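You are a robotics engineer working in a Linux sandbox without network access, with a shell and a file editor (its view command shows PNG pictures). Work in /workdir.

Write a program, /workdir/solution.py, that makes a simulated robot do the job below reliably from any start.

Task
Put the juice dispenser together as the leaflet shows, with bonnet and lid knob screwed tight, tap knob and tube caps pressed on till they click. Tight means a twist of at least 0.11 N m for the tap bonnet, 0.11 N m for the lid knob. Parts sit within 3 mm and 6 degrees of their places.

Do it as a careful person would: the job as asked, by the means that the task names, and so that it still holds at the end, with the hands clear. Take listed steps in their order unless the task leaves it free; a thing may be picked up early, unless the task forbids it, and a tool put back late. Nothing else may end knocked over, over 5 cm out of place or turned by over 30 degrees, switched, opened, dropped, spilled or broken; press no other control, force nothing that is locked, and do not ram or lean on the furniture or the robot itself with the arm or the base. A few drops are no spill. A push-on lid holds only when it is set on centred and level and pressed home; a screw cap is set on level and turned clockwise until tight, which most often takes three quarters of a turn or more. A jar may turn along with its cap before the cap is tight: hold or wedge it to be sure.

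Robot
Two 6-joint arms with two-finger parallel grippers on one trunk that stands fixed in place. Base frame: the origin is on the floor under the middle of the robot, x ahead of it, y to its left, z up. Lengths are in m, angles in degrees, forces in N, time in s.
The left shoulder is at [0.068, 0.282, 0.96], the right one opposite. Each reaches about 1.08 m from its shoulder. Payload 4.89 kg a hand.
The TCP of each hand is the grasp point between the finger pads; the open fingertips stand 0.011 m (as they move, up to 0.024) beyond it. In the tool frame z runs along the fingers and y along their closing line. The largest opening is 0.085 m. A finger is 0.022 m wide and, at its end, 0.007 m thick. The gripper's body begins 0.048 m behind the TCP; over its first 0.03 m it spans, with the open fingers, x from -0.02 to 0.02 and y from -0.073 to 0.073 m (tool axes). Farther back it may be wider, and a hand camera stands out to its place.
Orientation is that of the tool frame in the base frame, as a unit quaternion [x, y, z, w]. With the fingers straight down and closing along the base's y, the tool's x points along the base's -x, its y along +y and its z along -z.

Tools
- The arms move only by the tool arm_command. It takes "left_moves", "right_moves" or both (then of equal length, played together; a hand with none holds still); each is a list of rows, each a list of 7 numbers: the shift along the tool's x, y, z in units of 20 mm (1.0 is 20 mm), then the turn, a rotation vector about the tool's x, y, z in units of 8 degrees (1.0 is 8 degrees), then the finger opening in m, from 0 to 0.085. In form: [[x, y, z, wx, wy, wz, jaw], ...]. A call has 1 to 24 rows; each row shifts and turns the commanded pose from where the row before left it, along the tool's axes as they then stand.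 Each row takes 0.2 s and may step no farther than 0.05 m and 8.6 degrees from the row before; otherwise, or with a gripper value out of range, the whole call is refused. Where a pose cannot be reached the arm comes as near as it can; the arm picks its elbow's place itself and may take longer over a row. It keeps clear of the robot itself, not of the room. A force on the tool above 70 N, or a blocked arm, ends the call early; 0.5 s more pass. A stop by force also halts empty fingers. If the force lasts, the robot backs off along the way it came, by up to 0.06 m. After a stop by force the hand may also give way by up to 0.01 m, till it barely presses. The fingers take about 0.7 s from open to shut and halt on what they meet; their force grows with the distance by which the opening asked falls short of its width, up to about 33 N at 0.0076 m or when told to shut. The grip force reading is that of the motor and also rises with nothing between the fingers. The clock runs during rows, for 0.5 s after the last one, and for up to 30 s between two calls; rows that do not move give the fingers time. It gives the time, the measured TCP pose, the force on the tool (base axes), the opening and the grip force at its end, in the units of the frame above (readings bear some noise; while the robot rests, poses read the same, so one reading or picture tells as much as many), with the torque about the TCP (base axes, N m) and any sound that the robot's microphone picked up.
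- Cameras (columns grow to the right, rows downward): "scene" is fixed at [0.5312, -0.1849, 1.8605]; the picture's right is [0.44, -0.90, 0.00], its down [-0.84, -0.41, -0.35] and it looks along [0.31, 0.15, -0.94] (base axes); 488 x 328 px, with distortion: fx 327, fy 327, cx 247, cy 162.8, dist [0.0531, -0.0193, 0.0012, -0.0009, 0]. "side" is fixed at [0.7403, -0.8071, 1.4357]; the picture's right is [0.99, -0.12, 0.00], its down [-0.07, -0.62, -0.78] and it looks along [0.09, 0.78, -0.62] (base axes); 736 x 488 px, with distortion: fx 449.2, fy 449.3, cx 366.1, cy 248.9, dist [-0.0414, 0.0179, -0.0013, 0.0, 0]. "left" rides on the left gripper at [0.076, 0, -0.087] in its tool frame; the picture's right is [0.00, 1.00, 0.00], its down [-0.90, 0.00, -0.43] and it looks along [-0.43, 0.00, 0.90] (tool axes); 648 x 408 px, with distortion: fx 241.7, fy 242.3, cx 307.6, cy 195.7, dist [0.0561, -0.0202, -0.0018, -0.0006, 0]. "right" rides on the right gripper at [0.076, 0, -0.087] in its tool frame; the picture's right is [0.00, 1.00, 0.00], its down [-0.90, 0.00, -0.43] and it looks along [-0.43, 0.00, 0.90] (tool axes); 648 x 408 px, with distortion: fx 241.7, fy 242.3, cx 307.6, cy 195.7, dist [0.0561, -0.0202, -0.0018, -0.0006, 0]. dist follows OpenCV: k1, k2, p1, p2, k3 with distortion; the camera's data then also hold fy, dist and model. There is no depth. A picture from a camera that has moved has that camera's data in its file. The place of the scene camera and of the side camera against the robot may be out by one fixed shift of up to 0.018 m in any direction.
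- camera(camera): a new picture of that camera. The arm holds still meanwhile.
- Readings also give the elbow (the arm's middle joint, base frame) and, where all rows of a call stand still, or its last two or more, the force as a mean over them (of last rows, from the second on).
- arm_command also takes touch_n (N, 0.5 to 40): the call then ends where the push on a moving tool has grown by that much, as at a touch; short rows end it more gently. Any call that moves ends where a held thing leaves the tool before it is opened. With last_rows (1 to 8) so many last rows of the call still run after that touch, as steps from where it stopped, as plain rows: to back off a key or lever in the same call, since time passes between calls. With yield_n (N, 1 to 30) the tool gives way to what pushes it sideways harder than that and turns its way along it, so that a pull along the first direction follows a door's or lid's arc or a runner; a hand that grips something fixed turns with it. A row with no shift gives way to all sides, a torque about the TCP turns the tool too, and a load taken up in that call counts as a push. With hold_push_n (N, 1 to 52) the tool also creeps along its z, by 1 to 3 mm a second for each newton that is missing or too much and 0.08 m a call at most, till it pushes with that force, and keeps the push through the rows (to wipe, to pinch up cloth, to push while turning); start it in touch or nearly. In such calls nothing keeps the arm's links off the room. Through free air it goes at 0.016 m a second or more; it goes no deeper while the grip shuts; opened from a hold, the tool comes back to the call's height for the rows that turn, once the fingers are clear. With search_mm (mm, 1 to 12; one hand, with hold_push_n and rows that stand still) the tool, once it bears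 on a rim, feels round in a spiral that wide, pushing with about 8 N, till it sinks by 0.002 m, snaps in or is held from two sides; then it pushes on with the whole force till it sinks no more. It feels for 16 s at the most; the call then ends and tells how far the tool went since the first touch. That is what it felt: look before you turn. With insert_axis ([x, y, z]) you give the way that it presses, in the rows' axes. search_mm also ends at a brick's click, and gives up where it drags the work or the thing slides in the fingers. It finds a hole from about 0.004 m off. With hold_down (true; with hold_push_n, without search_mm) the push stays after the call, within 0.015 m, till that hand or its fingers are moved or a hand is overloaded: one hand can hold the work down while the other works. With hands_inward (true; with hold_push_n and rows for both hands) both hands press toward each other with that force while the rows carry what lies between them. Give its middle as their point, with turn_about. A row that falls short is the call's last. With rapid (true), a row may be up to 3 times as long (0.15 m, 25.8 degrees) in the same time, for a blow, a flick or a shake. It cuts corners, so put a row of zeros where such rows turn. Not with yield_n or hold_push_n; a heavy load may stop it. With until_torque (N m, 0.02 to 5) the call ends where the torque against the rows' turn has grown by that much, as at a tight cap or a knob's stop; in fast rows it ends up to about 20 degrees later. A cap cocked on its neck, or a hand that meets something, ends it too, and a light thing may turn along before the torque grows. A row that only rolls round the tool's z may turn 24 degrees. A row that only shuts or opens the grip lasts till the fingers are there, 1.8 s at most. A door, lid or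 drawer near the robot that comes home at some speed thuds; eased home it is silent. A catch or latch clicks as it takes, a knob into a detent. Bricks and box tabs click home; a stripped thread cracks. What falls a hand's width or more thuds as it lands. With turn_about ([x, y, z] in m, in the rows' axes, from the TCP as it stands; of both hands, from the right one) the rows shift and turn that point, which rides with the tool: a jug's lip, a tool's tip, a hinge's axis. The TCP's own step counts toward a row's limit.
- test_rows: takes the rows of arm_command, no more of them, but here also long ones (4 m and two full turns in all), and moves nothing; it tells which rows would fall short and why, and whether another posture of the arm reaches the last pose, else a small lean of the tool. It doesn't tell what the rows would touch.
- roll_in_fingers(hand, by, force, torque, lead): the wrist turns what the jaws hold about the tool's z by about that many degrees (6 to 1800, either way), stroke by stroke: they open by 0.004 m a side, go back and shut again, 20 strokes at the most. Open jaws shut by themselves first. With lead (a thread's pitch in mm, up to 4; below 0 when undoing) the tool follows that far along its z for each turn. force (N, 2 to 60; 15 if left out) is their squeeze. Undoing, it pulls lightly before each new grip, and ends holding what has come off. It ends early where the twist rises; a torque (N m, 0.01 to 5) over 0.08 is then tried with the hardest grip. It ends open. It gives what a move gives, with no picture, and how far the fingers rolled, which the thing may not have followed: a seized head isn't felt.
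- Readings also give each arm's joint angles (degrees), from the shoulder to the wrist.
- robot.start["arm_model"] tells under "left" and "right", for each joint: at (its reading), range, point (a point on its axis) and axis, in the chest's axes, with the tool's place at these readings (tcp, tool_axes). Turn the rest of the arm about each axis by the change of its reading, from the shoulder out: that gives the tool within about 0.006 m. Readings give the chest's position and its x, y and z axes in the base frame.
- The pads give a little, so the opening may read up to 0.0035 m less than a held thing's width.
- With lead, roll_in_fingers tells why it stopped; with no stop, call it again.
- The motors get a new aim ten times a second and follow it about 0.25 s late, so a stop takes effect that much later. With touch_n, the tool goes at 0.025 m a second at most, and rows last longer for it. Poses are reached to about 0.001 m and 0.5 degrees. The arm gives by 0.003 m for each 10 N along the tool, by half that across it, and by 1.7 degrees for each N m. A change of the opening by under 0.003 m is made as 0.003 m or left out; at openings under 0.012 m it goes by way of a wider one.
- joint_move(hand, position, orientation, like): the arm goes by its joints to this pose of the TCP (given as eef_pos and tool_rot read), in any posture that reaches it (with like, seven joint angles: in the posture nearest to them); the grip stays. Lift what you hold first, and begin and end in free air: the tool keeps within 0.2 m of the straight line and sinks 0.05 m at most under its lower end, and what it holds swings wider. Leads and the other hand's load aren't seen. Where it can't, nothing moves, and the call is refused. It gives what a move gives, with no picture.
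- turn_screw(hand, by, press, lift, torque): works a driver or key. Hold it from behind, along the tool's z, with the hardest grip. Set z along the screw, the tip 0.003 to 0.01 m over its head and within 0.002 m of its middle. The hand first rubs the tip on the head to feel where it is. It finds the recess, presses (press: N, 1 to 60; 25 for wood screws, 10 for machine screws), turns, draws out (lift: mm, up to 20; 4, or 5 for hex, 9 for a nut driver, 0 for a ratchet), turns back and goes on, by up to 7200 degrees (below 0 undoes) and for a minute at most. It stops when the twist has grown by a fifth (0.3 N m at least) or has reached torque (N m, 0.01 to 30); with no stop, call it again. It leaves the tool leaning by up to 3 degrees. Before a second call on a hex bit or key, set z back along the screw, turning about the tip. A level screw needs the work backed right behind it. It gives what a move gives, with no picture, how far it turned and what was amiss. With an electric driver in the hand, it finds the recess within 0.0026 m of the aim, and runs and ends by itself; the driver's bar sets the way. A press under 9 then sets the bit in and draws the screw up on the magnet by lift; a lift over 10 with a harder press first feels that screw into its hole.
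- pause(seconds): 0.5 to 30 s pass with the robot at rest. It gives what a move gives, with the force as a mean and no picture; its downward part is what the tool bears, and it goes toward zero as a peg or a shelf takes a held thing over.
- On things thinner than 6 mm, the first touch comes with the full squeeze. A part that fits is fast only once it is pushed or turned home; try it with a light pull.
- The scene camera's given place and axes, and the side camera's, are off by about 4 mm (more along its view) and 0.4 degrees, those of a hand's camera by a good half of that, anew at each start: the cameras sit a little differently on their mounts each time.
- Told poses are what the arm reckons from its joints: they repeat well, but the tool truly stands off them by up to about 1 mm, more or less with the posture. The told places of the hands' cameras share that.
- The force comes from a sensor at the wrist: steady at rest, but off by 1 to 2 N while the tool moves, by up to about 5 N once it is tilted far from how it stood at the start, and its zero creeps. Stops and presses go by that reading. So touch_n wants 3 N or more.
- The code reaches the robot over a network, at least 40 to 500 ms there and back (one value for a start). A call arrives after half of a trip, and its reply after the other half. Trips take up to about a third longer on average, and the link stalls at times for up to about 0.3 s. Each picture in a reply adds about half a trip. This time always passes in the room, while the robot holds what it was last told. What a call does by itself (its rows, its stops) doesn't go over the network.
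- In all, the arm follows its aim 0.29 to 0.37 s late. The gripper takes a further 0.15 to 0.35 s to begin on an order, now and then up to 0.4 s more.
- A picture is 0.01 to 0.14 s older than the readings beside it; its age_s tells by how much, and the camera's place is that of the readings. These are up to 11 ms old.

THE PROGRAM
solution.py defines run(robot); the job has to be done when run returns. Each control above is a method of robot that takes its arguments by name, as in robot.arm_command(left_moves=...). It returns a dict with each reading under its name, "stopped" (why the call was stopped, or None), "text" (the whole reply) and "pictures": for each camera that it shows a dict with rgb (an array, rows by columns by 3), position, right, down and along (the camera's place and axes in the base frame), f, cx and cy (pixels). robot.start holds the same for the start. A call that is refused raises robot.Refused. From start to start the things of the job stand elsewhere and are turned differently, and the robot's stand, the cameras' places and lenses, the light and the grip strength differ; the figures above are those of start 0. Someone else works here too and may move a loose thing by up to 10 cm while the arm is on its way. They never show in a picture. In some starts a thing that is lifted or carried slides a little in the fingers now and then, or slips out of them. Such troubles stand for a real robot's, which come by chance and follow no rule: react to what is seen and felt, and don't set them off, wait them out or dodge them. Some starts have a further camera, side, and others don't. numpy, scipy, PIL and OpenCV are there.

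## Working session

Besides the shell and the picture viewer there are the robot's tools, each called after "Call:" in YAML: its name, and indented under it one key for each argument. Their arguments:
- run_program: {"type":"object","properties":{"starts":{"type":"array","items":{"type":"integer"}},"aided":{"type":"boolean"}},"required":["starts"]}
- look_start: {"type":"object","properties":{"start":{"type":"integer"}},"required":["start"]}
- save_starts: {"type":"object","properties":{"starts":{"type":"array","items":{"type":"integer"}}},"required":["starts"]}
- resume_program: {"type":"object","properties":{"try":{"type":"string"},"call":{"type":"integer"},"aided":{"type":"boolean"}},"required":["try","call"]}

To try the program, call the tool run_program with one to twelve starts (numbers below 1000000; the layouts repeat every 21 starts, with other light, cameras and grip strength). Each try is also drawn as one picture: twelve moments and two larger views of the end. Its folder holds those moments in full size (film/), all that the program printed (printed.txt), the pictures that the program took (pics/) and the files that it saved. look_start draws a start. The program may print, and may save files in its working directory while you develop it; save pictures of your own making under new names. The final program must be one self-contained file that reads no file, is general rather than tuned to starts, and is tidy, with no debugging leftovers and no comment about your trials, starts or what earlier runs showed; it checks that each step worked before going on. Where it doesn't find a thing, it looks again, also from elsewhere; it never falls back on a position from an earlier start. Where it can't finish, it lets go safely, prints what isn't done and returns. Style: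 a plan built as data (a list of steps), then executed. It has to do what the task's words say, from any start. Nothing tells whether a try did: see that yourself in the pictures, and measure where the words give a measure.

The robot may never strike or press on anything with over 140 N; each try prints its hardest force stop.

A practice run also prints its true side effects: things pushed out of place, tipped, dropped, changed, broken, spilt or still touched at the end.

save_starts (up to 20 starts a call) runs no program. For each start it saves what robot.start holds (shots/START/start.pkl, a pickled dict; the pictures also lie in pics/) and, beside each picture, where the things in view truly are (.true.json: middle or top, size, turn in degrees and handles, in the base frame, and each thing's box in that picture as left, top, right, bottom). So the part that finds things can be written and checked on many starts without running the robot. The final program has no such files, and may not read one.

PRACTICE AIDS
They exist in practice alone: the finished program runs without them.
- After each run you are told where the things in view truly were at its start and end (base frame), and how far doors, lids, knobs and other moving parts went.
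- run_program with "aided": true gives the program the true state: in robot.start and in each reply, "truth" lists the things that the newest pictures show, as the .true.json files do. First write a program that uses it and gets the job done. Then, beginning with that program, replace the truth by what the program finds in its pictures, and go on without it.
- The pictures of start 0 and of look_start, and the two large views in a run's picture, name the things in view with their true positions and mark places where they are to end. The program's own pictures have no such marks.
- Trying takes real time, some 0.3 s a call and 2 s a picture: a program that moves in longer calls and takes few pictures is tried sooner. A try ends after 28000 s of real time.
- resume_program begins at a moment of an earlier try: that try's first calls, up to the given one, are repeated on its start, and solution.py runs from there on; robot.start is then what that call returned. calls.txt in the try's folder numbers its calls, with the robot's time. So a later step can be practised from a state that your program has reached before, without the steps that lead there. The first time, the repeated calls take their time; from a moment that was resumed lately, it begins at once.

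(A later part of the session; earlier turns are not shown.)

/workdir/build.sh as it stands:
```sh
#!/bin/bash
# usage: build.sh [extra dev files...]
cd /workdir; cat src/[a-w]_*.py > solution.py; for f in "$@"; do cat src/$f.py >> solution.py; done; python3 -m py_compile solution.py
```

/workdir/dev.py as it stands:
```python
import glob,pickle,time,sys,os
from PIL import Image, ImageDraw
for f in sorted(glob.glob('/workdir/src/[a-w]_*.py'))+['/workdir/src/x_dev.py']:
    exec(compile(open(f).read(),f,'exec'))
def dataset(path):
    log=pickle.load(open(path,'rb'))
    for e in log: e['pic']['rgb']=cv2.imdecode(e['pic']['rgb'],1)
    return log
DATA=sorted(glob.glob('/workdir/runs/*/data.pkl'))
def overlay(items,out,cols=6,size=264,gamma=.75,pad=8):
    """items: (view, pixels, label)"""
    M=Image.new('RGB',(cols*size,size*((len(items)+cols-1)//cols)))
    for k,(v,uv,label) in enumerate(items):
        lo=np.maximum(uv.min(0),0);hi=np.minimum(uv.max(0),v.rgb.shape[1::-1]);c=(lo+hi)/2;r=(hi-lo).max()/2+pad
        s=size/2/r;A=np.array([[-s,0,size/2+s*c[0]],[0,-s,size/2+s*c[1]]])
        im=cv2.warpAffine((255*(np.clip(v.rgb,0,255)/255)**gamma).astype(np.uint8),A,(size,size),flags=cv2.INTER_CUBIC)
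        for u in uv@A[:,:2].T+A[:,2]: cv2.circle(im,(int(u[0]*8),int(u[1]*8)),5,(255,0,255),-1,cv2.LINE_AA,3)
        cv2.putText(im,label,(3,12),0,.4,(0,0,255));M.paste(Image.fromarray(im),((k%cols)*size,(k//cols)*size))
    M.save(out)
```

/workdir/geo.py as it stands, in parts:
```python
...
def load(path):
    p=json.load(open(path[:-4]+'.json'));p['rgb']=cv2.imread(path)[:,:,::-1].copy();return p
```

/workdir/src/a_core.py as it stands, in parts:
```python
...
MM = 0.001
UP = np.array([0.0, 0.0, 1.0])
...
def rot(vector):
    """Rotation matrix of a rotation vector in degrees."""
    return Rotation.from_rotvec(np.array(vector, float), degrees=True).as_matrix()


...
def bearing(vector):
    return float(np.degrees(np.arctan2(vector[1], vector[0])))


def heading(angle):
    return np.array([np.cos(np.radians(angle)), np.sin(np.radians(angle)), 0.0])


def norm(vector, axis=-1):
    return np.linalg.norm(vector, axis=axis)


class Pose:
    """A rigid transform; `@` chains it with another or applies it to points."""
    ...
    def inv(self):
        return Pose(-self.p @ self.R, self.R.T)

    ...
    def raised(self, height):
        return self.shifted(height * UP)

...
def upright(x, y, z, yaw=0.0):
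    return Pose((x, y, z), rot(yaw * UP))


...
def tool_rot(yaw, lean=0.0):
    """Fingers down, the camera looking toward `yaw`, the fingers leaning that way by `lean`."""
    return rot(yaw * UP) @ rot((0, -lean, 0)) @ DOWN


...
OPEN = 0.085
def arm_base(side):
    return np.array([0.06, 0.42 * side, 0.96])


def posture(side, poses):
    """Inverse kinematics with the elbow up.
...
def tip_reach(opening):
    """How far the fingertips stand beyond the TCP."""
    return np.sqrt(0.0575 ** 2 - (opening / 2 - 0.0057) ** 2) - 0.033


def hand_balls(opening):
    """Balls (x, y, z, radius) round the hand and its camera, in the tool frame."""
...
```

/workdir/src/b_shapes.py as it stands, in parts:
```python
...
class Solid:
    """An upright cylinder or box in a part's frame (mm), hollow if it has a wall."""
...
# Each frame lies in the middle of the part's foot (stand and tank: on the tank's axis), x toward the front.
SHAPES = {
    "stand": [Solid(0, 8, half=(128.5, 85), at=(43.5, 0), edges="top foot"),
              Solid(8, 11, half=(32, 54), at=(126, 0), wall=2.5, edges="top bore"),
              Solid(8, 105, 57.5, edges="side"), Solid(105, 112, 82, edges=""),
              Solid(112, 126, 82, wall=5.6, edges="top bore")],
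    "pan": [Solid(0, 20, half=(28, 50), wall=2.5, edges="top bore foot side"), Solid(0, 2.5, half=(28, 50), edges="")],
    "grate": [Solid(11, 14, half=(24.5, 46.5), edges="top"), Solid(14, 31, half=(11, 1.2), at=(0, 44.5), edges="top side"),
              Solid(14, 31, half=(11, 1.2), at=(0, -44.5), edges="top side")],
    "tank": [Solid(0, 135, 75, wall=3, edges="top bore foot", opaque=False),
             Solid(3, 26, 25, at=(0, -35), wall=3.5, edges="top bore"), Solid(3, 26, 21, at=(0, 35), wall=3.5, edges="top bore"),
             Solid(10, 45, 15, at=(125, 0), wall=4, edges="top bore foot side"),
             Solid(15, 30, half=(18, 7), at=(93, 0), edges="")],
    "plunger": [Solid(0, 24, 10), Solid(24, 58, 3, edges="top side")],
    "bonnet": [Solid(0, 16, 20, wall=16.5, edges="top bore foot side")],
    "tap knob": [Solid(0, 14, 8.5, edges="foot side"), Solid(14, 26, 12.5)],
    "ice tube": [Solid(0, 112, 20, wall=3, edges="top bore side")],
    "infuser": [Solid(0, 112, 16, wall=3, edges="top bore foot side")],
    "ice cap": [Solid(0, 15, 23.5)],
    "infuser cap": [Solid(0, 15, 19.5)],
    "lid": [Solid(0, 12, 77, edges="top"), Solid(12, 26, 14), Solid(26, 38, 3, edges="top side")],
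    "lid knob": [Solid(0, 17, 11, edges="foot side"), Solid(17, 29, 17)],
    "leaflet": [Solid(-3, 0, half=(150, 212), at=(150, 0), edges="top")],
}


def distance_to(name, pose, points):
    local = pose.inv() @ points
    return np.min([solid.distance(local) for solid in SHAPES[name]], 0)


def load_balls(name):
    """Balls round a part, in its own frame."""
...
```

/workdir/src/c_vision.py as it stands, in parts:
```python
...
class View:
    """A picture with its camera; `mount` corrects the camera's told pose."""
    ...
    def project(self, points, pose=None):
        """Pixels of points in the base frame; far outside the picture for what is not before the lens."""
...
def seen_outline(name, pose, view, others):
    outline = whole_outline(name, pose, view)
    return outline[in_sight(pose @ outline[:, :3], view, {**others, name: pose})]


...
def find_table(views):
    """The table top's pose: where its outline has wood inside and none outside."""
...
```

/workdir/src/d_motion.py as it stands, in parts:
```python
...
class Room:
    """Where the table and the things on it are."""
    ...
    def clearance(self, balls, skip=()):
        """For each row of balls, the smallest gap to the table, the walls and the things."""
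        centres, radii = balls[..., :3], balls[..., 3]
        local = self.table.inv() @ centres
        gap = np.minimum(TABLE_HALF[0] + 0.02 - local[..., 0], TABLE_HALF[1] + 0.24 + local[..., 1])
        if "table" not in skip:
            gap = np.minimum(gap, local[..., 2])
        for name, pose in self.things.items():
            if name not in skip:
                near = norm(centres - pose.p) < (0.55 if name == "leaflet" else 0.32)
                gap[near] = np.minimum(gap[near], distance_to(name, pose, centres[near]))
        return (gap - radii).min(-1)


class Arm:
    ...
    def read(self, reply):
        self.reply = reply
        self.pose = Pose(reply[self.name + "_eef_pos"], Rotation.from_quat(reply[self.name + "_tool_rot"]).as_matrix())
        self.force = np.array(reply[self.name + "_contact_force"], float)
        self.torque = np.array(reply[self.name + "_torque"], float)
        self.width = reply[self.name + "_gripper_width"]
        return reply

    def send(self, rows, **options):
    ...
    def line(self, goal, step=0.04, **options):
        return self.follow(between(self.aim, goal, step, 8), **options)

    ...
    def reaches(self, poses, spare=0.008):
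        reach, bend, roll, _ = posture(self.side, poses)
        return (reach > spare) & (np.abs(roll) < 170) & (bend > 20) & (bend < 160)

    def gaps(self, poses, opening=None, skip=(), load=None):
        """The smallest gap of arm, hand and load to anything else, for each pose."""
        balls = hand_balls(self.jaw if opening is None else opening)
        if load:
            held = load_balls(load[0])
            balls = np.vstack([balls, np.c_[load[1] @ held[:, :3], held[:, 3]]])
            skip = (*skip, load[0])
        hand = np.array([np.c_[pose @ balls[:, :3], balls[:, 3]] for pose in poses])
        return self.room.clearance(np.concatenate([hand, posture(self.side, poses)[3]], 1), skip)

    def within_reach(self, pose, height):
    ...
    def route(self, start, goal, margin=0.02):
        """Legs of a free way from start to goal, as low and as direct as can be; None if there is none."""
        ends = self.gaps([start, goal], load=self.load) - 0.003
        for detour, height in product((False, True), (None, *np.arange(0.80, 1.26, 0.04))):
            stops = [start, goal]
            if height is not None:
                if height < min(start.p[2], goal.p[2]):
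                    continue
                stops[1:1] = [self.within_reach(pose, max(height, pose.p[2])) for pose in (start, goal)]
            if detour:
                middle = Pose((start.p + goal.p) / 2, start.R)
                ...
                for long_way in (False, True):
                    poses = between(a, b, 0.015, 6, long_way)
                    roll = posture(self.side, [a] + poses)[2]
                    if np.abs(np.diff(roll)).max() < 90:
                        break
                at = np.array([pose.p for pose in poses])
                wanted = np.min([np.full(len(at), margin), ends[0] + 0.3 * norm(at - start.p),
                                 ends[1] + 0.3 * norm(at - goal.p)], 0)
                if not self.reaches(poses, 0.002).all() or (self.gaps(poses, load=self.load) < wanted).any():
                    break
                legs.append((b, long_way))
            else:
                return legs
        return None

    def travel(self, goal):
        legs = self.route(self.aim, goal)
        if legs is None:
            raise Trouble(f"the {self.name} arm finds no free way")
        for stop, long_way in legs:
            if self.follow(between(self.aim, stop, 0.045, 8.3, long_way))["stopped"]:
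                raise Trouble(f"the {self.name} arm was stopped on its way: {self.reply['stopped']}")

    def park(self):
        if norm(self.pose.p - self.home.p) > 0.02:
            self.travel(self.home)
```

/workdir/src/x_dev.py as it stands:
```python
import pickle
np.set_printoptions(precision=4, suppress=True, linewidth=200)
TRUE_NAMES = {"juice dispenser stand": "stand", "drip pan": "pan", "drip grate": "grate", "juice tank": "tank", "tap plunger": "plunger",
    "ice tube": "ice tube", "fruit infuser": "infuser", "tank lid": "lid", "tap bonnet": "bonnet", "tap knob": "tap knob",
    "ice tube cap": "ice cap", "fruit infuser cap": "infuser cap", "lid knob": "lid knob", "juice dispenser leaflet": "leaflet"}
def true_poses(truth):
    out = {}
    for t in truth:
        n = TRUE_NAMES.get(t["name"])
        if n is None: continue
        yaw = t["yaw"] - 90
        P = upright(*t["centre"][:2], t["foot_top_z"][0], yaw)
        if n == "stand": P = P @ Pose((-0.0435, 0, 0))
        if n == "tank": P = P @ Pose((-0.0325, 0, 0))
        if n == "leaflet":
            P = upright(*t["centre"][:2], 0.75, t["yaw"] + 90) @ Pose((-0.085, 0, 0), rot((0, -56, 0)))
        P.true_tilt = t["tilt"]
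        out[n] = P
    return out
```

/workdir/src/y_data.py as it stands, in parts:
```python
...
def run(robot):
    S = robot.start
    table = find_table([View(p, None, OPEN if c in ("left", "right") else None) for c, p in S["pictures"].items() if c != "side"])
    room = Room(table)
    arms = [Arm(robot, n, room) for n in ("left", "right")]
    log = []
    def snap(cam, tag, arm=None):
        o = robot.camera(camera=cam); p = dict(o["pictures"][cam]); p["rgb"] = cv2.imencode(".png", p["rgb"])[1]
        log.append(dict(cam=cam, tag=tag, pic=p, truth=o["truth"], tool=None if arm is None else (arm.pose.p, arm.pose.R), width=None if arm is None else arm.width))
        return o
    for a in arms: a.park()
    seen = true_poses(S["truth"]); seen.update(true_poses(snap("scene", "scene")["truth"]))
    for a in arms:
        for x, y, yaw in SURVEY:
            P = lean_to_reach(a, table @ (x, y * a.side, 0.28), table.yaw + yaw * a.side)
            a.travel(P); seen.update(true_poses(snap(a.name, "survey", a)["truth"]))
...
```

View /workdir/v/leaf.png

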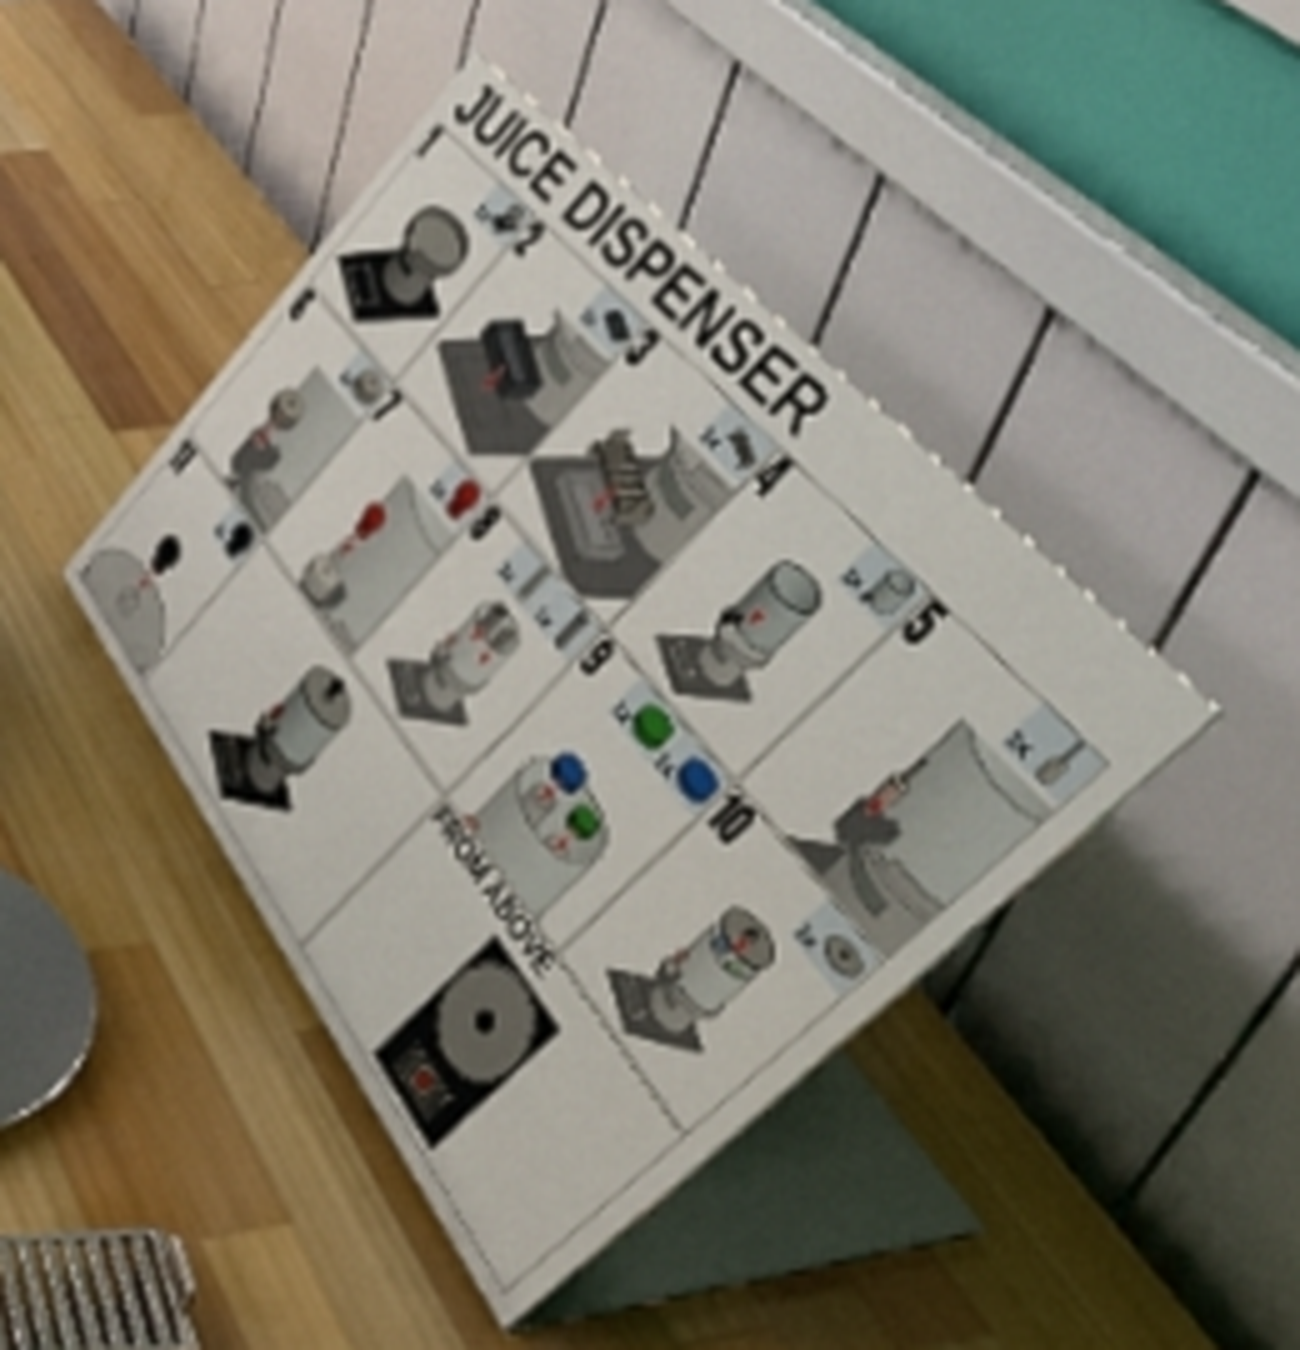

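```bash
cd /workdir && python3 - <<'E'
import re
s=open('src/b_shapes.py').read()
a=s.index('SHAPES = {');b=s.index('def distance_to')
s=s[:a]+'''SHAPES = {
    "stand": [Solid(0, 10, half=(128.2, 84.7), at=(43.5, 0), edges="top foot"),
              Solid(10, 13, half=(31.7, 53.5), at=(126, 0), wall=2.2, edges="top bore"),
              Solid(10, 105, 57.8, edges="side"), Solid(105, 112.5, 81.3, edges=""),
              Solid(112.5, 126, 81.3, wall=5.4, edges="top bore")],
    "pan": [Solid(0, 20, half=(28, 50), wall=2.8, edges="top bore foot side"), Solid(0, 2.8, half=(28, 50), edges="")],
    "grate": [Solid(11, 15, half=(24.3, 46.3), edges="top"),
              Solid(15, 31, half=(11, 1.2), at=(0, 44.6), edges="top side"),
              Solid(15, 31, half=(11, 1.2), at=(0, -44.6), edges="top side")],
    "tank": [Solid(0, 135, 75, wall=3.7, edges="top bore foot", opaque=False),
             Solid(3, 26, 23.6, at=(0, -34.5), wall=3.3, edges="top bore"),
             Solid(3, 26, 19.7, at=(0, 35.5), wall=3.3, edges="top bore"),
             Solid(11.7, 46, 15, at=(125, 0), wall=4.5, edges="top bore foot side"),
             Solid(15, 30, half=(18, 7), at=(93, 0), edges="")],
    "plunger": [Solid(0, 24, 10), Solid(24, 58, 3, edges="top side")],
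    "bonnet": [Solid(0, 16, 20, wall=16.6, edges="top bore foot side")],
    "tap knob": [Solid(0, 14.7, 8.8, edges="foot side"), Solid(14.7, 25.5, 12)],
    "ice tube": [Solid(0, 112, 20, wall=3.2, edges="top bore side")],
    "infuser": [Solid(0, 112, 16, wall=3.2, edges="top bore foot side")],
    "ice cap": [Solid(0, 14.6, 23.3)],
    "infuser cap": [Solid(0, 14.6, 19.3)],
    "lid": [Solid(0, 12, 76.8, edges="top"), Solid(12, 26, 14), Solid(26, 38, 3, edges="top side")],
    "lid knob": [Solid(0, 17, 11, edges="foot side"), Solid(17, 28, 16.8)],
    "leaflet": [Solid(-3, 0, half=(150, 212), at=(150, 0), edges="top")],
}


'''+s[b:]
open('src/b_shapes.py','w').write(s)
s=open('src/d_motion.py').read()
s=s.replace('"""For each row of balls, the smallest gap to the table, the walls and the things."""','"""For each ball, the gap to the nearest of table, walls and things."""')
s=s.replace('return (gap - radii).min(-1)','return gap - radii')
s=s.replace('''    def gaps(self, poses, opening=None, skip=(), load=None):
        """The smallest gap of arm, hand and load to anything else, for each pose."""
        balls = hand_balls(self.jaw if opening is None else opening)
        if load:
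            held = load_balls(load[0])
            balls = np.vstack([balls, np.c_[load[1] @ held[:, :3], held[:, 3]]])
            skip = (*skip, load[0])
        hand = np.array([np.c_[pose @ balls[:, :3], balls[:, 3]] for pose in poses])
        return self.room.clearance(np.concatenate([hand, posture(self.side, poses)[3]], 1), skip)
''','''    def balls(self, poses, opening, load=None):
        """For each pose, balls round the hand, its load and the arm."""
        balls = hand_balls(opening)
        if load:
            held = load_balls(load[0])
            balls = np.vstack([balls, np.c_[load[1] @ held[:, :3], held[:, 3]]])
        hand = np.array([np.c_[pose @ balls[:, :3], balls[:, 3]] for pose in poses])
        return np.concatenate([hand, posture(self.side, poses)[3]], 1)

    def ball_gaps(self, poses, opening, skip=(), load=None):
        balls = self.balls(poses, opening, load)
        gaps = self.room.clearance(balls, (*skip, load[0]) if load else skip)
        parked = self.other.balls([self.other.home], OPEN)[0, -19:]
        apart = norm(balls[:, -19:, None, :3] - parked[:, :3]) - balls[:, -19:, None, 3] - parked[:, 3]
        return np.c_[gaps, apart.min((1, 2)) - 0.05]

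    def gaps(self, poses):
        """For each pose, the smallest gap between the arm as it is now and anything else."""
        return self.ball_gaps(poses, max(self.jaw, self.width), load=self.load).min(1)
''')
s=s.replace('self.gaps([start, goal], load=self.load)','self.gaps([start, goal])').replace('self.gaps(poses, load=self.load)','self.gaps(poses)')
open('src/d_motion.py','w').write(s)
s=open('src/y_data.py').read()
s=s.replace("    log = []\n","    log = []\n    arms[0].other, arms[1].other = arms[1], arms[0]\n")
open('src/y_data.py','w').write(s)
E
cat > src/e_grasps.py <<'E'
# ---------------------------------------------------------------- grasps

@dataclass
class Grip:
    """How a part is held (mm, in its frame)."""
    width: float
    top: float
    tips: float
    spots: tuple = ((0, 0),)
    play: float = 16.0
    leans: tuple = (0, 10, 20, 30, 40, 50, 60)
    round: bool = True


def rim_spots(radius):
    return tuple(tuple(radius * heading(a)[:2]) for a in range(0, 360, 15))


GRIPS = {
    "stand": Grip(5.4, 126, 114.5, rim_spots(78.6), 20, (0, 10, 20, 30), False),
    "pan": Grip(2.8, 20, 5, ((0, 48.6), (0, -48.6)), 20, (0, 10, -10, 20, -20, 30, -30), False),
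    "grate": Grip(2.4, 31, 19, ((0, 44.6), (0, -44.6)), 16, (0, 10, -10, 20, -20, 30, -30), False),
    "tank": Grip(3.7, 135, 103, rim_spots(73.2), 20, (0, 10, 20, 30), False),
    "plunger": Grip(6, 58, 38),
    "bonnet": Grip(40, 16, 2.5),
    "tap knob": Grip(24, 25.5, 9),
    "ice tube": Grip(40, 112, 85),
    "infuser": Grip(32, 112, 85),
    "ice cap": Grip(46.6, 14.6, 2.5),
    "infuser cap": Grip(38.6, 14.6, 2.5),
    "lid": Grip(28, 26, 14.5),
    "lid knob": Grip(33.6, 28, 10),
}


@dataclass
class Grasp:
    """A tool pose in a part's frame. Grasps of one kind differ only by the part's symmetry."""
    kind: tuple
    pose: Pose


def grasps(name):
    grip, found = GRIPS[name], []
    for spot, lean in product(grip.spots, grip.leans):
        yaws = range(0, 360, 15) if grip.round else (bearing(spot) + 90, bearing(spot) - 90)
        for way, yaw in enumerate(yaws):
            R = tool_rot(yaw, lean)
            sine, cosine = abs(np.sin(np.radians(lean))), np.cos(np.radians(lean))
            middle = (grip.top + grip.tips) / 2 * MM
            depth = min((middle - grip.tips * MM - 0.011 * sine) / cosine, 0.018)
            tcp = np.array([spot[0] * MM, spot[1] * MM, middle]) + (depth - tip_reach(grip.width * MM)) * R[:, 2]
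            kind = (lean,) if grip.round else (lean, way) if len(grip.spots) == 2 else (lean, way, spot)
            found.append(Grasp(kind, Pose(tcp, R)))
    return found


def usable_grasps(arm, name, pose, rise=0.03):
    """The best grasp of each kind by which the arm can hold the part at that pose: {kind: (cost, grasp)}."""
    grip, all_grasps = GRIPS[name], grasps(name)
    tools = [pose @ grasp.pose for grasp in all_grasps]
    keep = np.flatnonzero(arm.reaches(tools) & arm.reaches([tool.raised(rise) for tool in tools]))
    best = {}
    if len(keep):
        tools = [tools[k] for k in keep]
        gaps = np.concatenate([arm.ball_gaps([tool.raised(height) for tool in tools], opening * MM, (name,))
                               for height, opening in ((0, grip.width), (0, grip.width + grip.play),
                                                       (rise, grip.width + grip.play))], 1)
        spare, _, roll, _ = posture(arm.side, tools)
        costs = (np.maximum(0.015 - gaps, 0) ** 2).max(1) * 2e4 + (np.maximum(0.015 - gaps, 0) ** 2).sum(1) * 2e3
        costs += np.abs(roll) / 180 + np.maximum(0.03 - spare, 0) * 50
        for k, cost, gap in zip(keep, costs, gaps.min(1)):
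            grasp = all_grasps[k]
            cost += abs(grasp.kind[0]) / 8
            if gap > 0.001 and cost < best.get(grasp.kind, (np.inf,))[0]:
                best[grasp.kind] = (cost, grasp)
    return best


E
cat > src/y_exp.py <<'E'
import time
SEATS = {"pan": (126, 0, 10), "grate": (126, 0, 12.8), "tank": (0, 0, 112.5), "plunger": (125, 0, 112.5 + 15), "bonnet": (125, 0, 112.5 + 36),
         "tap knob": (125, 0, 112.5 + 62), "ice tube": (0, -34.5, 116), "infuser": (0, 35.5, 116), "ice cap": (0, -34.5, 217), "infuser cap": (0, 35.5, 217),
         "lid": (0, 0, 240), "lid knob": (0, 0, 266)}
class X:
    def __init__(s, robot, table):
        s.robot = robot; s.room = Room(table); s.arms = [Arm(robot, n, s.room) for n in ("left", "right")]
        s.L, s.R = s.arms; s.L.other, s.R.other = s.R, s.L
        s.T = s.room.things; s.raw = {}; s.log = []
        s.upd(robot.start)
    def upd(s, o):
        s.T.update(true_poses(o["truth"])); s.raw.update({TRUE_NAMES.get(t["name"]): t for t in o["truth"]})
    def snap(s, a=None, tag=""):
        cam = a.name if a else "scene"
        o = s.robot.camera(camera=cam); s.upd(o); p = dict(o["pictures"][cam]); p["rgb"] = cv2.imencode(".png", p["rgb"])[1]
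        s.log.append(dict(cam=cam, tag=tag, pic=p, truth=o["truth"], tool=None if a is None else (a.pose.p, a.pose.R), width=None if a is None else a.width))
        pickle.dump(s.log, open("asm.pkl", "wb"))
    def rel(s, n, a=None):
        if a: s.upd(a.reply)
        Q = s.T["stand"].inv() @ s.T[n]
        return "%s in stand %s yaw %.0f tilt %s z %s" % (n, (Q.p / MM).round(1), Q.yaw, s.raw[n]["tilt"], s.raw[n]["foot_top_z"])
    def say(s, a, t):
        r = a.reply; extra = [l for l in r["text"].split("\n") if not l.startswith(("left_", "right_", "clock", "chest", "truth"))]
        print("  %s: z=%.4f w=%.4f gf=%s F=%s M=%s t=%.0f" % (t, a.pose.p[2], a.width, r[a.name + "_grasp_force"], a.force, a.torque, r["clock"]), str(extra)[:300])
    def jaw(s, a, w, n=1):
        a.jaw = w; a.send([[0] * 6 + [w]] * n)
    def pick(s, a, n, g):
        G = GRIPS[n]; a.other.park()
        s.jaw(a, (G.width + G.play) * MM)
        a.travel((s.T[n] @ g.pose).raised((G.top - G.tips) * MM + 0.02)); s.snap(a, "pick " + n)
        P = s.T[n] @ g.pose
        a.line(P.raised((G.top - G.tips) * MM + 0.005)); a.line(P, 0.005, touch_n=5)
        s.jaw(a, 0); s.jaw(a, 0, 2); s.say(a, "grip " + n)
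        a.load = (n, g.pose.inv()); a.line(P.raised(0.03), 0.01); s.jaw(a, 0, 3); s.upd(a.reply); s.say(a, "lifted")
        print("   in hand", ((a.pose @ g.pose.inv()).p - s.T[n].p) / MM, s.raw[n]["tilt"])
    def release(s, a, n, up=0.04):
        G = GRIPS[n]; s.jaw(a, (G.width + G.play) * MM); a.load = None; a.line(a.aim.raised(up), 0.01); s.upd(a.reply)
    def transfer(s, n, A, B, rise=0.03):
        out = []
        for a in s.arms:
            u, v = usable_grasps(a, n, A), usable_grasps(a, n, B, rise)
            out += [(u[k][0] + v[k][0], a, u[k][1], v[k][1]) for k in u if k in v]
        return min(out, key=lambda o: o[0]) if out else None
    def relay(s, n, B, rise):
        best = None
        for x, y in product(np.arange(-0.25, 0.1, 0.05), np.arange(-0.3, 0.3, 0.05)):
            S = upright(*(s.room.table @ (x, y, 0)), B.yaw); b = load_balls(n)
            gap = s.room.clearance(np.c_[S @ b[:, :3], b[:, 3]], ("table", n)).min()
            c = max(norm((S.p - arm_base(k))[:2]) for k in (1, -1))
            if gap > 0.03 and (best is None or c < best[0]): best = (c, S)
        S = best[1]; _, a, g, h = s.transfer(n, s.T[n], S); print("relay", n, S.p, a.name, g.kind)
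        s.pick(a, n, g); a.load = (n, h.pose.inv()); P = S @ h.pose; a.travel(P.raised(0.02)); a.line(P.raised(-0.003), 0.004, touch_n=4); s.say(a, "down"); s.release(a, n)
    def bring(s, n, rise):
        B = s.T["stand"] @ Pose(np.array(SEATS[n]) * MM)
        t = s.transfer(n, s.T[n], B, rise)
        if t is None or t[0] > 14: s.relay(n, B, rise); t = s.transfer(n, s.T[n], B, rise)
        c, a, g, h = t; print(n, a.name, round(c, 1), g.kind, h.kind)
        s.pick(a, n, g); a.load = (n, h.pose.inv())
        a.travel((B @ h.pose).raised(rise)); s.snap(a, "over " + n)
        B = s.T["stand"] @ Pose(np.array(SEATS[n]) * MM)
        print("  over:", s.rel(n))
        return a, B @ h.pose
    def lower(s, a, n, P, touch=4):
        a.line(P.raised(-0.006), 0.003, touch_n=touch); s.say(a, "touch %.1f mm above" % ((a.pose.p - P.p)[2] / MM)); print("  ", s.rel(n, a))
    def feel(s, a, n, P, push=8, mm=4):
        a.send([[0] * 6 + [a.jaw]] * 2, hold_push_n=push, search_mm=mm, insert_axis=list(a.aim.R.T @ -UP)); a.aim = a.pose
        s.say(a, "search %s" % ((a.pose.p - P.p) / MM)); print("  ", s.rel(n, a))
def start(robot):
    x = X(robot, upright(0.93, 0.0, 0.74, 0)); return x
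E
cat > src/z_run.py <<'E'
def run(robot):
    S = robot.start
    table = find_table([View(p, None, OPEN if c in ("left", "right") else None) for c, p in S["pictures"].items() if c != "side"])
    print(table.p, table.yaw)
    x = X(robot, table)
    for a in x.arms: a.park()
    x.snap()
    for n, rise in (("pan", 0.02), ("grate", 0.03), ("tank", 0.03)):
        a, P = x.bring(n, rise); x.lower(a, n, P)
        if a.pose.p[2] - P.p[2] > 0.002: x.feel(a, n, P)
        x.release(a, n); x.snap(a, "after " + n); print(x.rel(n))
    for a in x.arms: a.park()
E
./build.sh x_dev y_exp z_run
```

```text
(no output)
```

Call:
run_program:
  starts: [2]
  aided: true

```text
start 2: the program ran to its end; ended at 117 s after 59 calls; force stops 0; side effects: none; picture: runs/010_start2/film.png
truly, at the start (base frame, m): juice dispenser stand middle [0.774, 0.222, 0.803], turned -74.0 degrees; drip pan middle [0.671, 0.02, 0.75], turned 99.0 degrees; drip grate middle [0.787, -0.195, 0.756], turned -78.0 degrees; juice tank middle [0.79, 0.459, 0.807], turned -79.0 degrees; tap plunger middle [0.721, 0.34, 0.769], turned -38.0 degrees; ice tube middle [0.892, 0.61, 0.796], turned -1.0 degrees; fruit infuser middle [0.708, 0.632, 0.796], turned -134.0 degrees; tank lid middle [0.836, 0.014, 0.759], turned -61.0 degrees; tap bonnet middle [0.604, 0.668, 0.748], turned -150.0 degrees; tap knob middle [0.611, 0.366, 0.753], turned -92.0 degrees; ice tube cap middle [0.607, 0.575, 0.747], turned -110.0 degrees; fruit infuser cap middle [0.876, 0.705, 0.747], turned 110.0 degrees; lid knob middle [0.9, -0.179, 0.754], turned -180.0 degrees
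truly, at the end (base frame, m): juice dispenser stand middle [0.774, 0.221, 0.803], turned -73.0 degrees; drip pan middle [0.691, 0.197, 0.762], turned 106.0 degrees; drip grate middle [0.692, 0.198, 0.779], turned -75.0 degrees; juice tank middle [0.784, 0.225, 0.919], turned -73.0 degrees; tap plunger middle [0.721, 0.34, 0.769], turned -38.0 degrees; ice tube middle [0.892, 0.61, 0.796], turned -1.0 degrees; fruit infuser middle [0.708, 0.632, 0.796], turned -134.0 degrees; tank lid middle [0.836, 0.014, 0.759], turned -61.0 degrees; tap bonnet middle [0.604, 0.668, 0.748], turned -150.0 degrees; tap knob middle [0.611, 0.366, 0.753], turned -92.0 degrees; ice tube cap middle [0.607, 0.575, 0.747], turned -110.0 degrees; fruit infuser cap middle [0.876, 0.705, 0.747], turned 110.0 degrees; lid knob middle [0.9, -0.179, 0.754], turned -180.0 degrees
hand): it sank and bears again, or is held from two sides; the commanded pose is now the measured one']
   pan in stand [130.2   1.2  13. ] yaw 180 tilt 2 z [0.753, 0.776]
pan in stand [130.9  -0.1  12. ] yaw 180 tilt 0 z [0.752, 0.772]
grate right 12.6 (30, 1) (30, 1)
  grip grate: z=0.7853 w=0.0027 gf=24.6 F=[-0.6 -1.3  0.7] M=[ 0.17 -0.03  0.13] t=52 ["right joints allow a turn about the tool's z of: [170.0, -170.0]"]
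  lifted: z=0.8156 w=0.0027 gf=25.4 F=[-0.3 -0.5 -0.3] M=[ 0.09 -0.03  0.05] t=55 ["right joints allow a turn about the tool's z of: [170.0, -170.0]"]
   in hand [ 0.4243 -0.2505  0.0468] 0
  over: grate in stand [125.5  -0.6  42. ] yaw 0 tilt 0 z [0.782, 0.814]
  touch 19.0 mm above: z=0.8174 w=0.0027 gf=25.1 F=[-0.4 -0.7  1.1] M=[ 0.11 -0.08  0.09] t=64 ["right joints allow a turn about the tool's z of: [150.0, -190.0]", "stopped in row 7 (right hand): the force on the tool changed by as much as was asked; the commanded pose now lies on the row's line, as far along as the tool got"]
   grate in stand [125.5  -0.6  32. ] yaw 0 tilt 0 z [0.772, 0.803]
  search [ 1.3107 -1.8595 15.5351]: z=0.8139 w=0.0033 gf=24.2 F=[-0.3  8.3  7.2] M=[ 0.28 -0.32  0.34] t=81 ["right joints allow a turn about the tool's z of: [150.0, -190.0]", 'the right tool went since the first touch: [0.0015, -0.0027, -0.003]']
   grate in stand [122.2   1.   27. ] yaw 1 tilt 7 z [0.767, 0.803]
grate in stand [128.6  -2.   16. ] yaw -2 tilt 23 z [0.756, 0.803]
tank left 0.1 (0, 1, (np.float64(-18.94555410150451), np.float64(-70.7057704843598))) (0, 1, (np.float64(-18.94555410150451), np.float64(-70.7057704843598)))
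  grip tank: z=0.8675 w=0.0045 gf=27.2 F=[-1.2 -1.2  2.9] M=[0.05 0.17 0.03] t=100 ["left joints allow a turn about the tool's z of: [150.0, -190.0]"]
  lifted: z=0.8972 w=0.0045 gf=27.5 F=[-0.1 -0.8 -3.7] M=[ 0.36 -0.07 -0.02] t=102 ["left joints allow a turn about the tool's z of: [150.0, -190.0]"]
   in hand [ 0.1927 -0.8306  2.5326] 1
  over: tank in stand [ -0.   -1.9 141. ] yaw 0 tilt 1 z [0.881, 1.018]
  touch -0.3 mm above: z=0.9796 w=0.0045 gf=27.1 F=[-0.1 -1.3 -1.5] M=[ 0.28 -0.08  0.02] t=110 ["left joints allow a turn about the tool's z of: [170.0, -170.0]", "stopped in row 13 (left hand): the force on the tool changed by as much as was asked; the commanded pose now lies on the row's line, as far along as the tool got"]
   tank in stand [  0.6   0.1 112. ] yaw 0 tilt 0 z [0.852, 0.987]
tank in stand [  0.3  -0.9 112. ] yaw 0 tilt 0 z [0.852, 0.987]
```

```bash
cd /workdir && head -c 2500 runs/010_start2/printed.txt; ls runs/010_start2 runs/010_start2/pics | head -60
```

```text
[0.9  0.26 0.74] 10.999999999999998
pan right 9.0 (0, 0) (0, 0)
  grip pan: z=0.7695 w=0.0027 gf=24.6 F=[0.6 0.4 0. ] M=[-0.08  0.08  0.02] t=16 ["right joints allow a turn about the tool's z of: [160.0, -180.0]"]
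  lifted: z=0.7997 w=0.0027 gf=24.5 F=[ 0.1  0.  -0.4] M=[ 0.    0.01 -0.02] t=18 ["right joints allow a turn about the tool's z of: [160.0, -180.0]"]
   in hand [-0.6627  0.1671  0.458 ] 0
  over: pan in stand [124.8   0.6  29. ] yaw 180 tilt 0 z [0.769, 0.79]
  touch 7.2 mm above: z=0.7865 w=0.0027 gf=25.2 F=[ 0.1 -0.2  1. ] M=[0.06 0.03 0.01] t=24 ["right joints allow a turn about the tool's z of: [150.0, -190.0]", "stopped in row 7 (right hand): the force on the tool changed by as much as was asked; the commanded pose now lies on the row's line, as far along as the tool got"]
   pan in stand [124.8   0.6  17. ] yaw 180 tilt 0 z [0.757, 0.777]
  search [-4.4919 -3.3426  2.861 ]: z=0.7822 w=0.0033 gf=25.0 F=[ 1.7 -1.4  1.6] M=[-0.07  0.01  0.05] t=40 ["right joints allow a turn about the tool's z of: [150.0, -190.0]", 'the right tool went since the first touch: [-0.005, -0.0034, -0.0043]', 'stopped in row 2 (right hand): it sank and bears again, or is held from two sides; the commanded pose is now the measured one']
   pan in stand [130.2   1.2  13. ] yaw 180 tilt 2 z [0.753, 0.776]
pan in stand [130.9  -0.1  12. ] yaw 180 tilt 0 z [0.752, 0.772]
grate right 12.6 (30, 1) (30, 1)
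  grip grate: z=0.7853 w=0.0027 gf=24.6 F=[-0.6 -1.3  0.7] M=[ 0.17 -0.03  0.13] t=52 ["right joints allow a turn about the tool's z of: [170.0, -170.0]"]
  lifted: z=0.8156 w=0.0027 gf=25.4 F=[-0.3 -0.5 -0.3] M=[ 0.09 -0.03  0.05] t=55 ["right joints allow a turn about the tool's z of: [170.0, -170.0]"]
   in hand [ 0.4243 -0.2505  0.0468] 0
  over: grate in stand [125.5  -0.6  42. ] yaw 0 tilt 0 z [0.782, 0.814]
  touch 19.0 mm above: z=0.8174 w=0.0027 gf=25.1 F=[-0.4 -0.7  1.1] M=[ 0.11 -0.08  0.09] t=64 ["right joints allow a turn about the tool's z of: [150.0, -190.0]", "stopped in row 7 (right hand): the force on the tool changed by as much as was asked; the commanded pose now lies on the row's line, as far along as the tool got"]
   grate in stand [125.5  -0.6  32. ] yaw 0 tilt 0 z [0.772, 0.803]
  search [ 1.3107 -1.8595 15.5351]: z=0.8139 w=0.0033 gf=24.2 F=[-0.3  8.3  7.2] M=[ 0.28 -0.32  0.34] t=81 ["right joints allow a turn about the tool's z of: [150.0, -190.0]", 'the right tool went since the first touch: [0.0015, -0.0027, -0.003]']
   grate in stand [122runs/010_start2:
asm.pkl
calls.txt
film
film.png
pics
printed.txt
solution.py

runs/010_start2/pics:
000_left.json
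000_left.png
000_right.json
000_right.png
000_scene.json
000_scene.png
000_side.json
000_side.png
003_scene.json
003_scene.png
007_right.json
007_right.png
019_right.json
019_right.png
025_right.json
025_right.png
029_right.json
029_right.png
041_right.json
041_right.png
047_right.json
047_right.png
052_left.json
052_left.png
065_left.json
065_left.png
070_left.json
070_left.png
```

View /workdir/runs/010_start2/film.png

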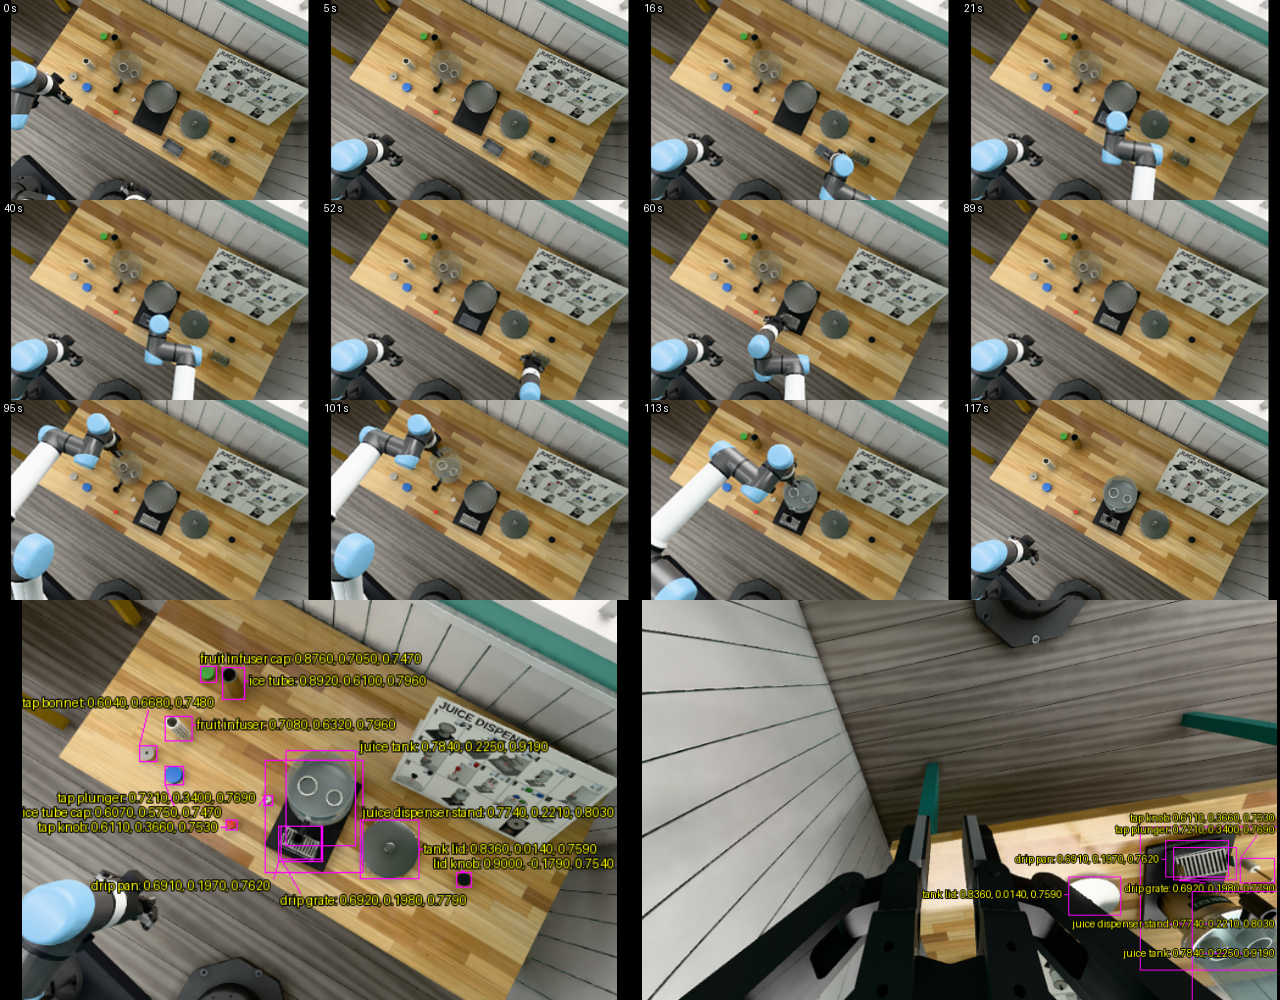

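```bash
cd /workdir && cat > t1.py <<'E'
from dev import *
SHAPES['stand'][0].z1=12; s=SHAPES['stand'][1]; s.z0,s.z1,s.at=12,17,(130.7,0)
M=pickle.load(open('v/mounts.pkl','rb'))
items=[]
for f in DATA[:6]:
    for e in dataset(f):
        if e['tag']=='stand':
            m=M[f,e['cam']];v=View(e['pic'],Pose(m[:3]*MM,rot(m[3:])),e['width']);P=true_poses(e['truth'])['stand']
            W=seen_outline('stand',P,v,{});W=W[(W[:,0]>.085)&(W[:,2]<.03)]
            if len(W)>60: items.append((v,v.project(P@W[::3,:3]),f[-18:-9]))
overlay(items[:9],'v/a.png',3,480,.5)
E
python3 t1.py
```

```text
(no output)
```

View /workdir/v/a.png

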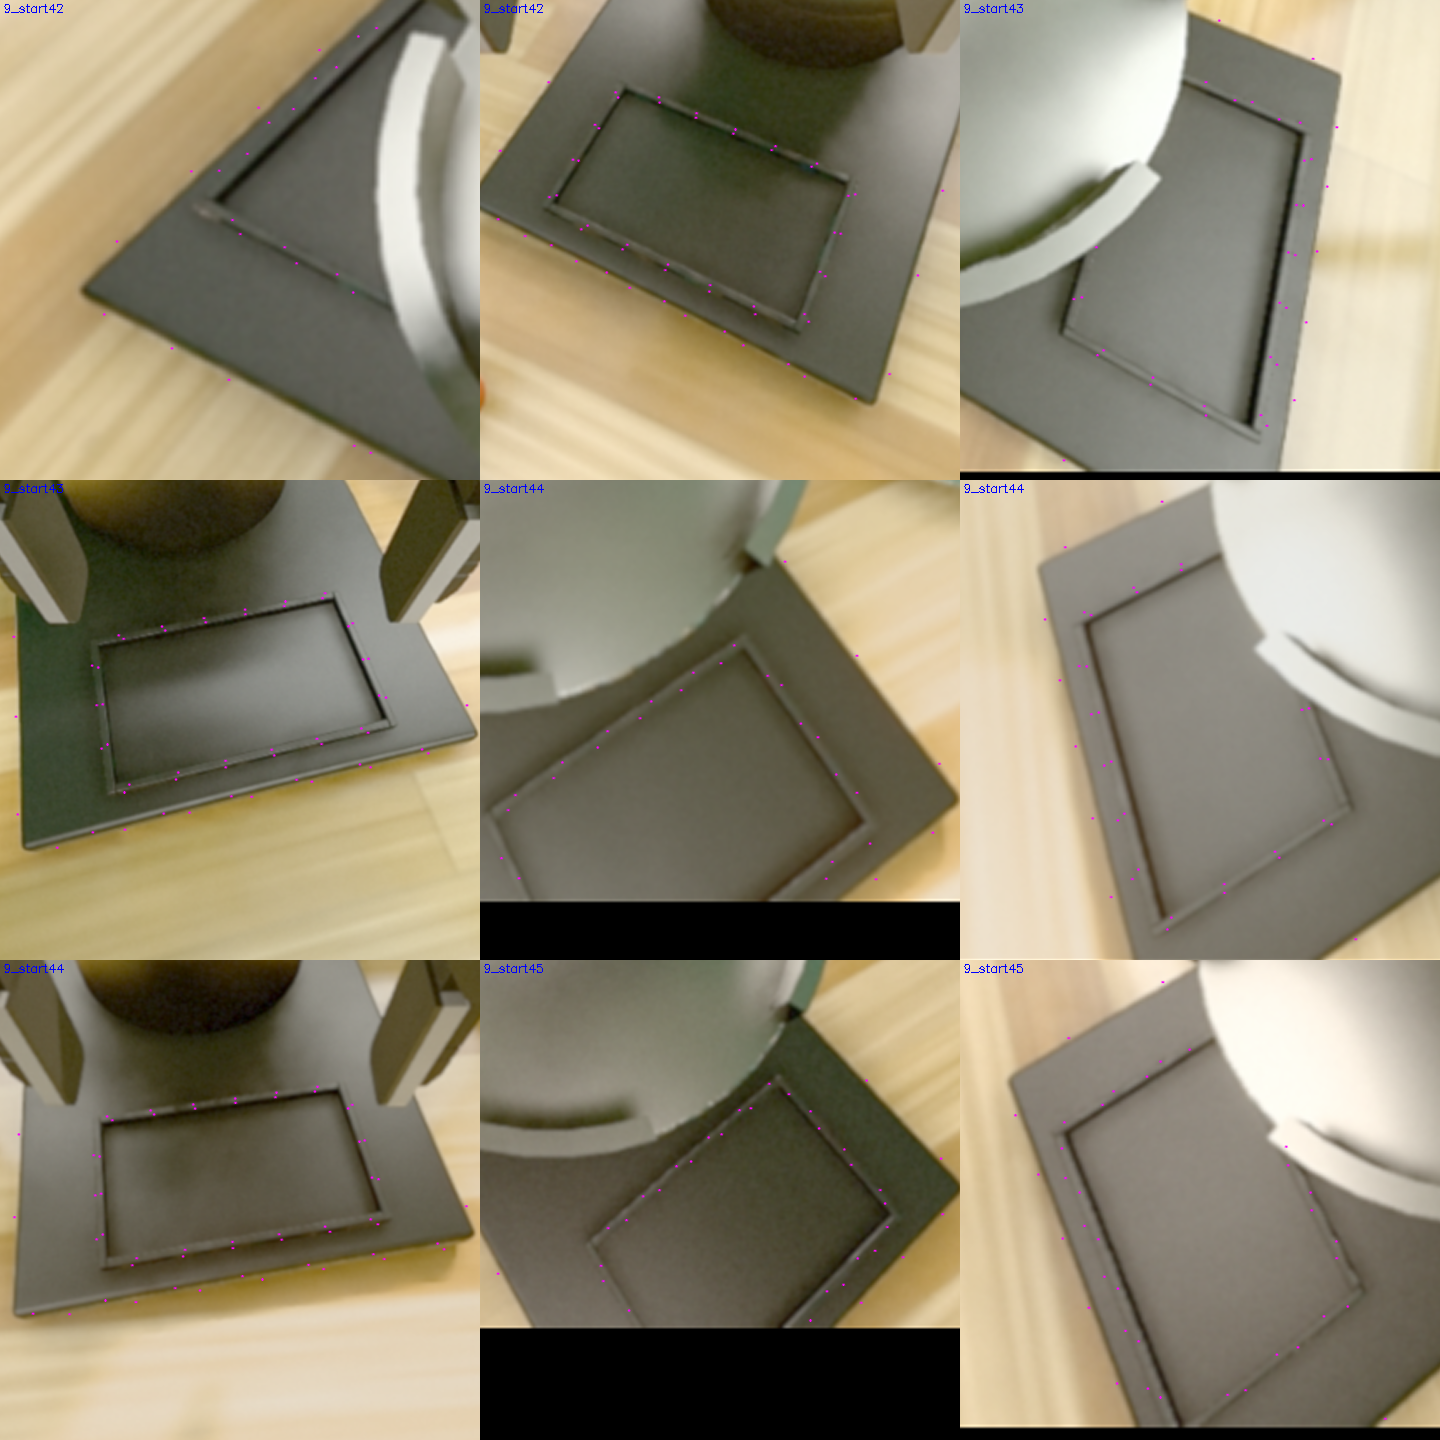

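```bash
cd /workdir && sed -i 's/Solid(0, 10, half=(128.2/Solid(0, 12, half=(128.2/; s/Solid(10, 13, half=(31.7, 53.5), at=(126, 0)/Solid(12, 17, half=(31.7, 53.5), at=(130.5, 0)/; s/Solid(10, 105, 57.8/Solid(12, 105, 57.8/; s/112\.5/112/g' src/b_shapes.py && sed -i 's/"pan": (126, 0, 10), "grate": (126, 0, 12.8)/"pan": (130.5, 0, 12), "grate": (130.5, 0, 15)/; s/112\.5/112/g' src/y_exp.py && python3 - <<'E'
s=open('/workdir/src/y_exp.py').read()
s=s.replace('"chest", "truth"))]','"chest", "truth", "left joints", "right joints"))]').replace("str(extra)[:300]","str([l[:150] for l in extra])")
open('/workdir/src/y_exp.py','w').write(s)
E
cat > src/z_run.py <<'E'
def run(robot):
    x = X(robot, upright(0.9, 0.26, 0.74, 11))
    for a in x.arms: a.park()
    x.snap()
    for n, rise in (("pan", 0.02), ("grate", 0.03), ("tank", 0.03), ("plunger", 0.045)):
        a, P = x.bring(n, rise); x.lower(a, n, P)
        if a.pose.p[2] - P.p[2] > 0.006: x.feel(a, n, P)
        x.release(a, n); x.snap(a, "after " + n); print(x.rel(n))
    x.jaw(a, OPEN)
    for a in x.arms: a.park()
    x.snap()
E
./build.sh x_dev y_exp z_run
```

```text
(no output)
```

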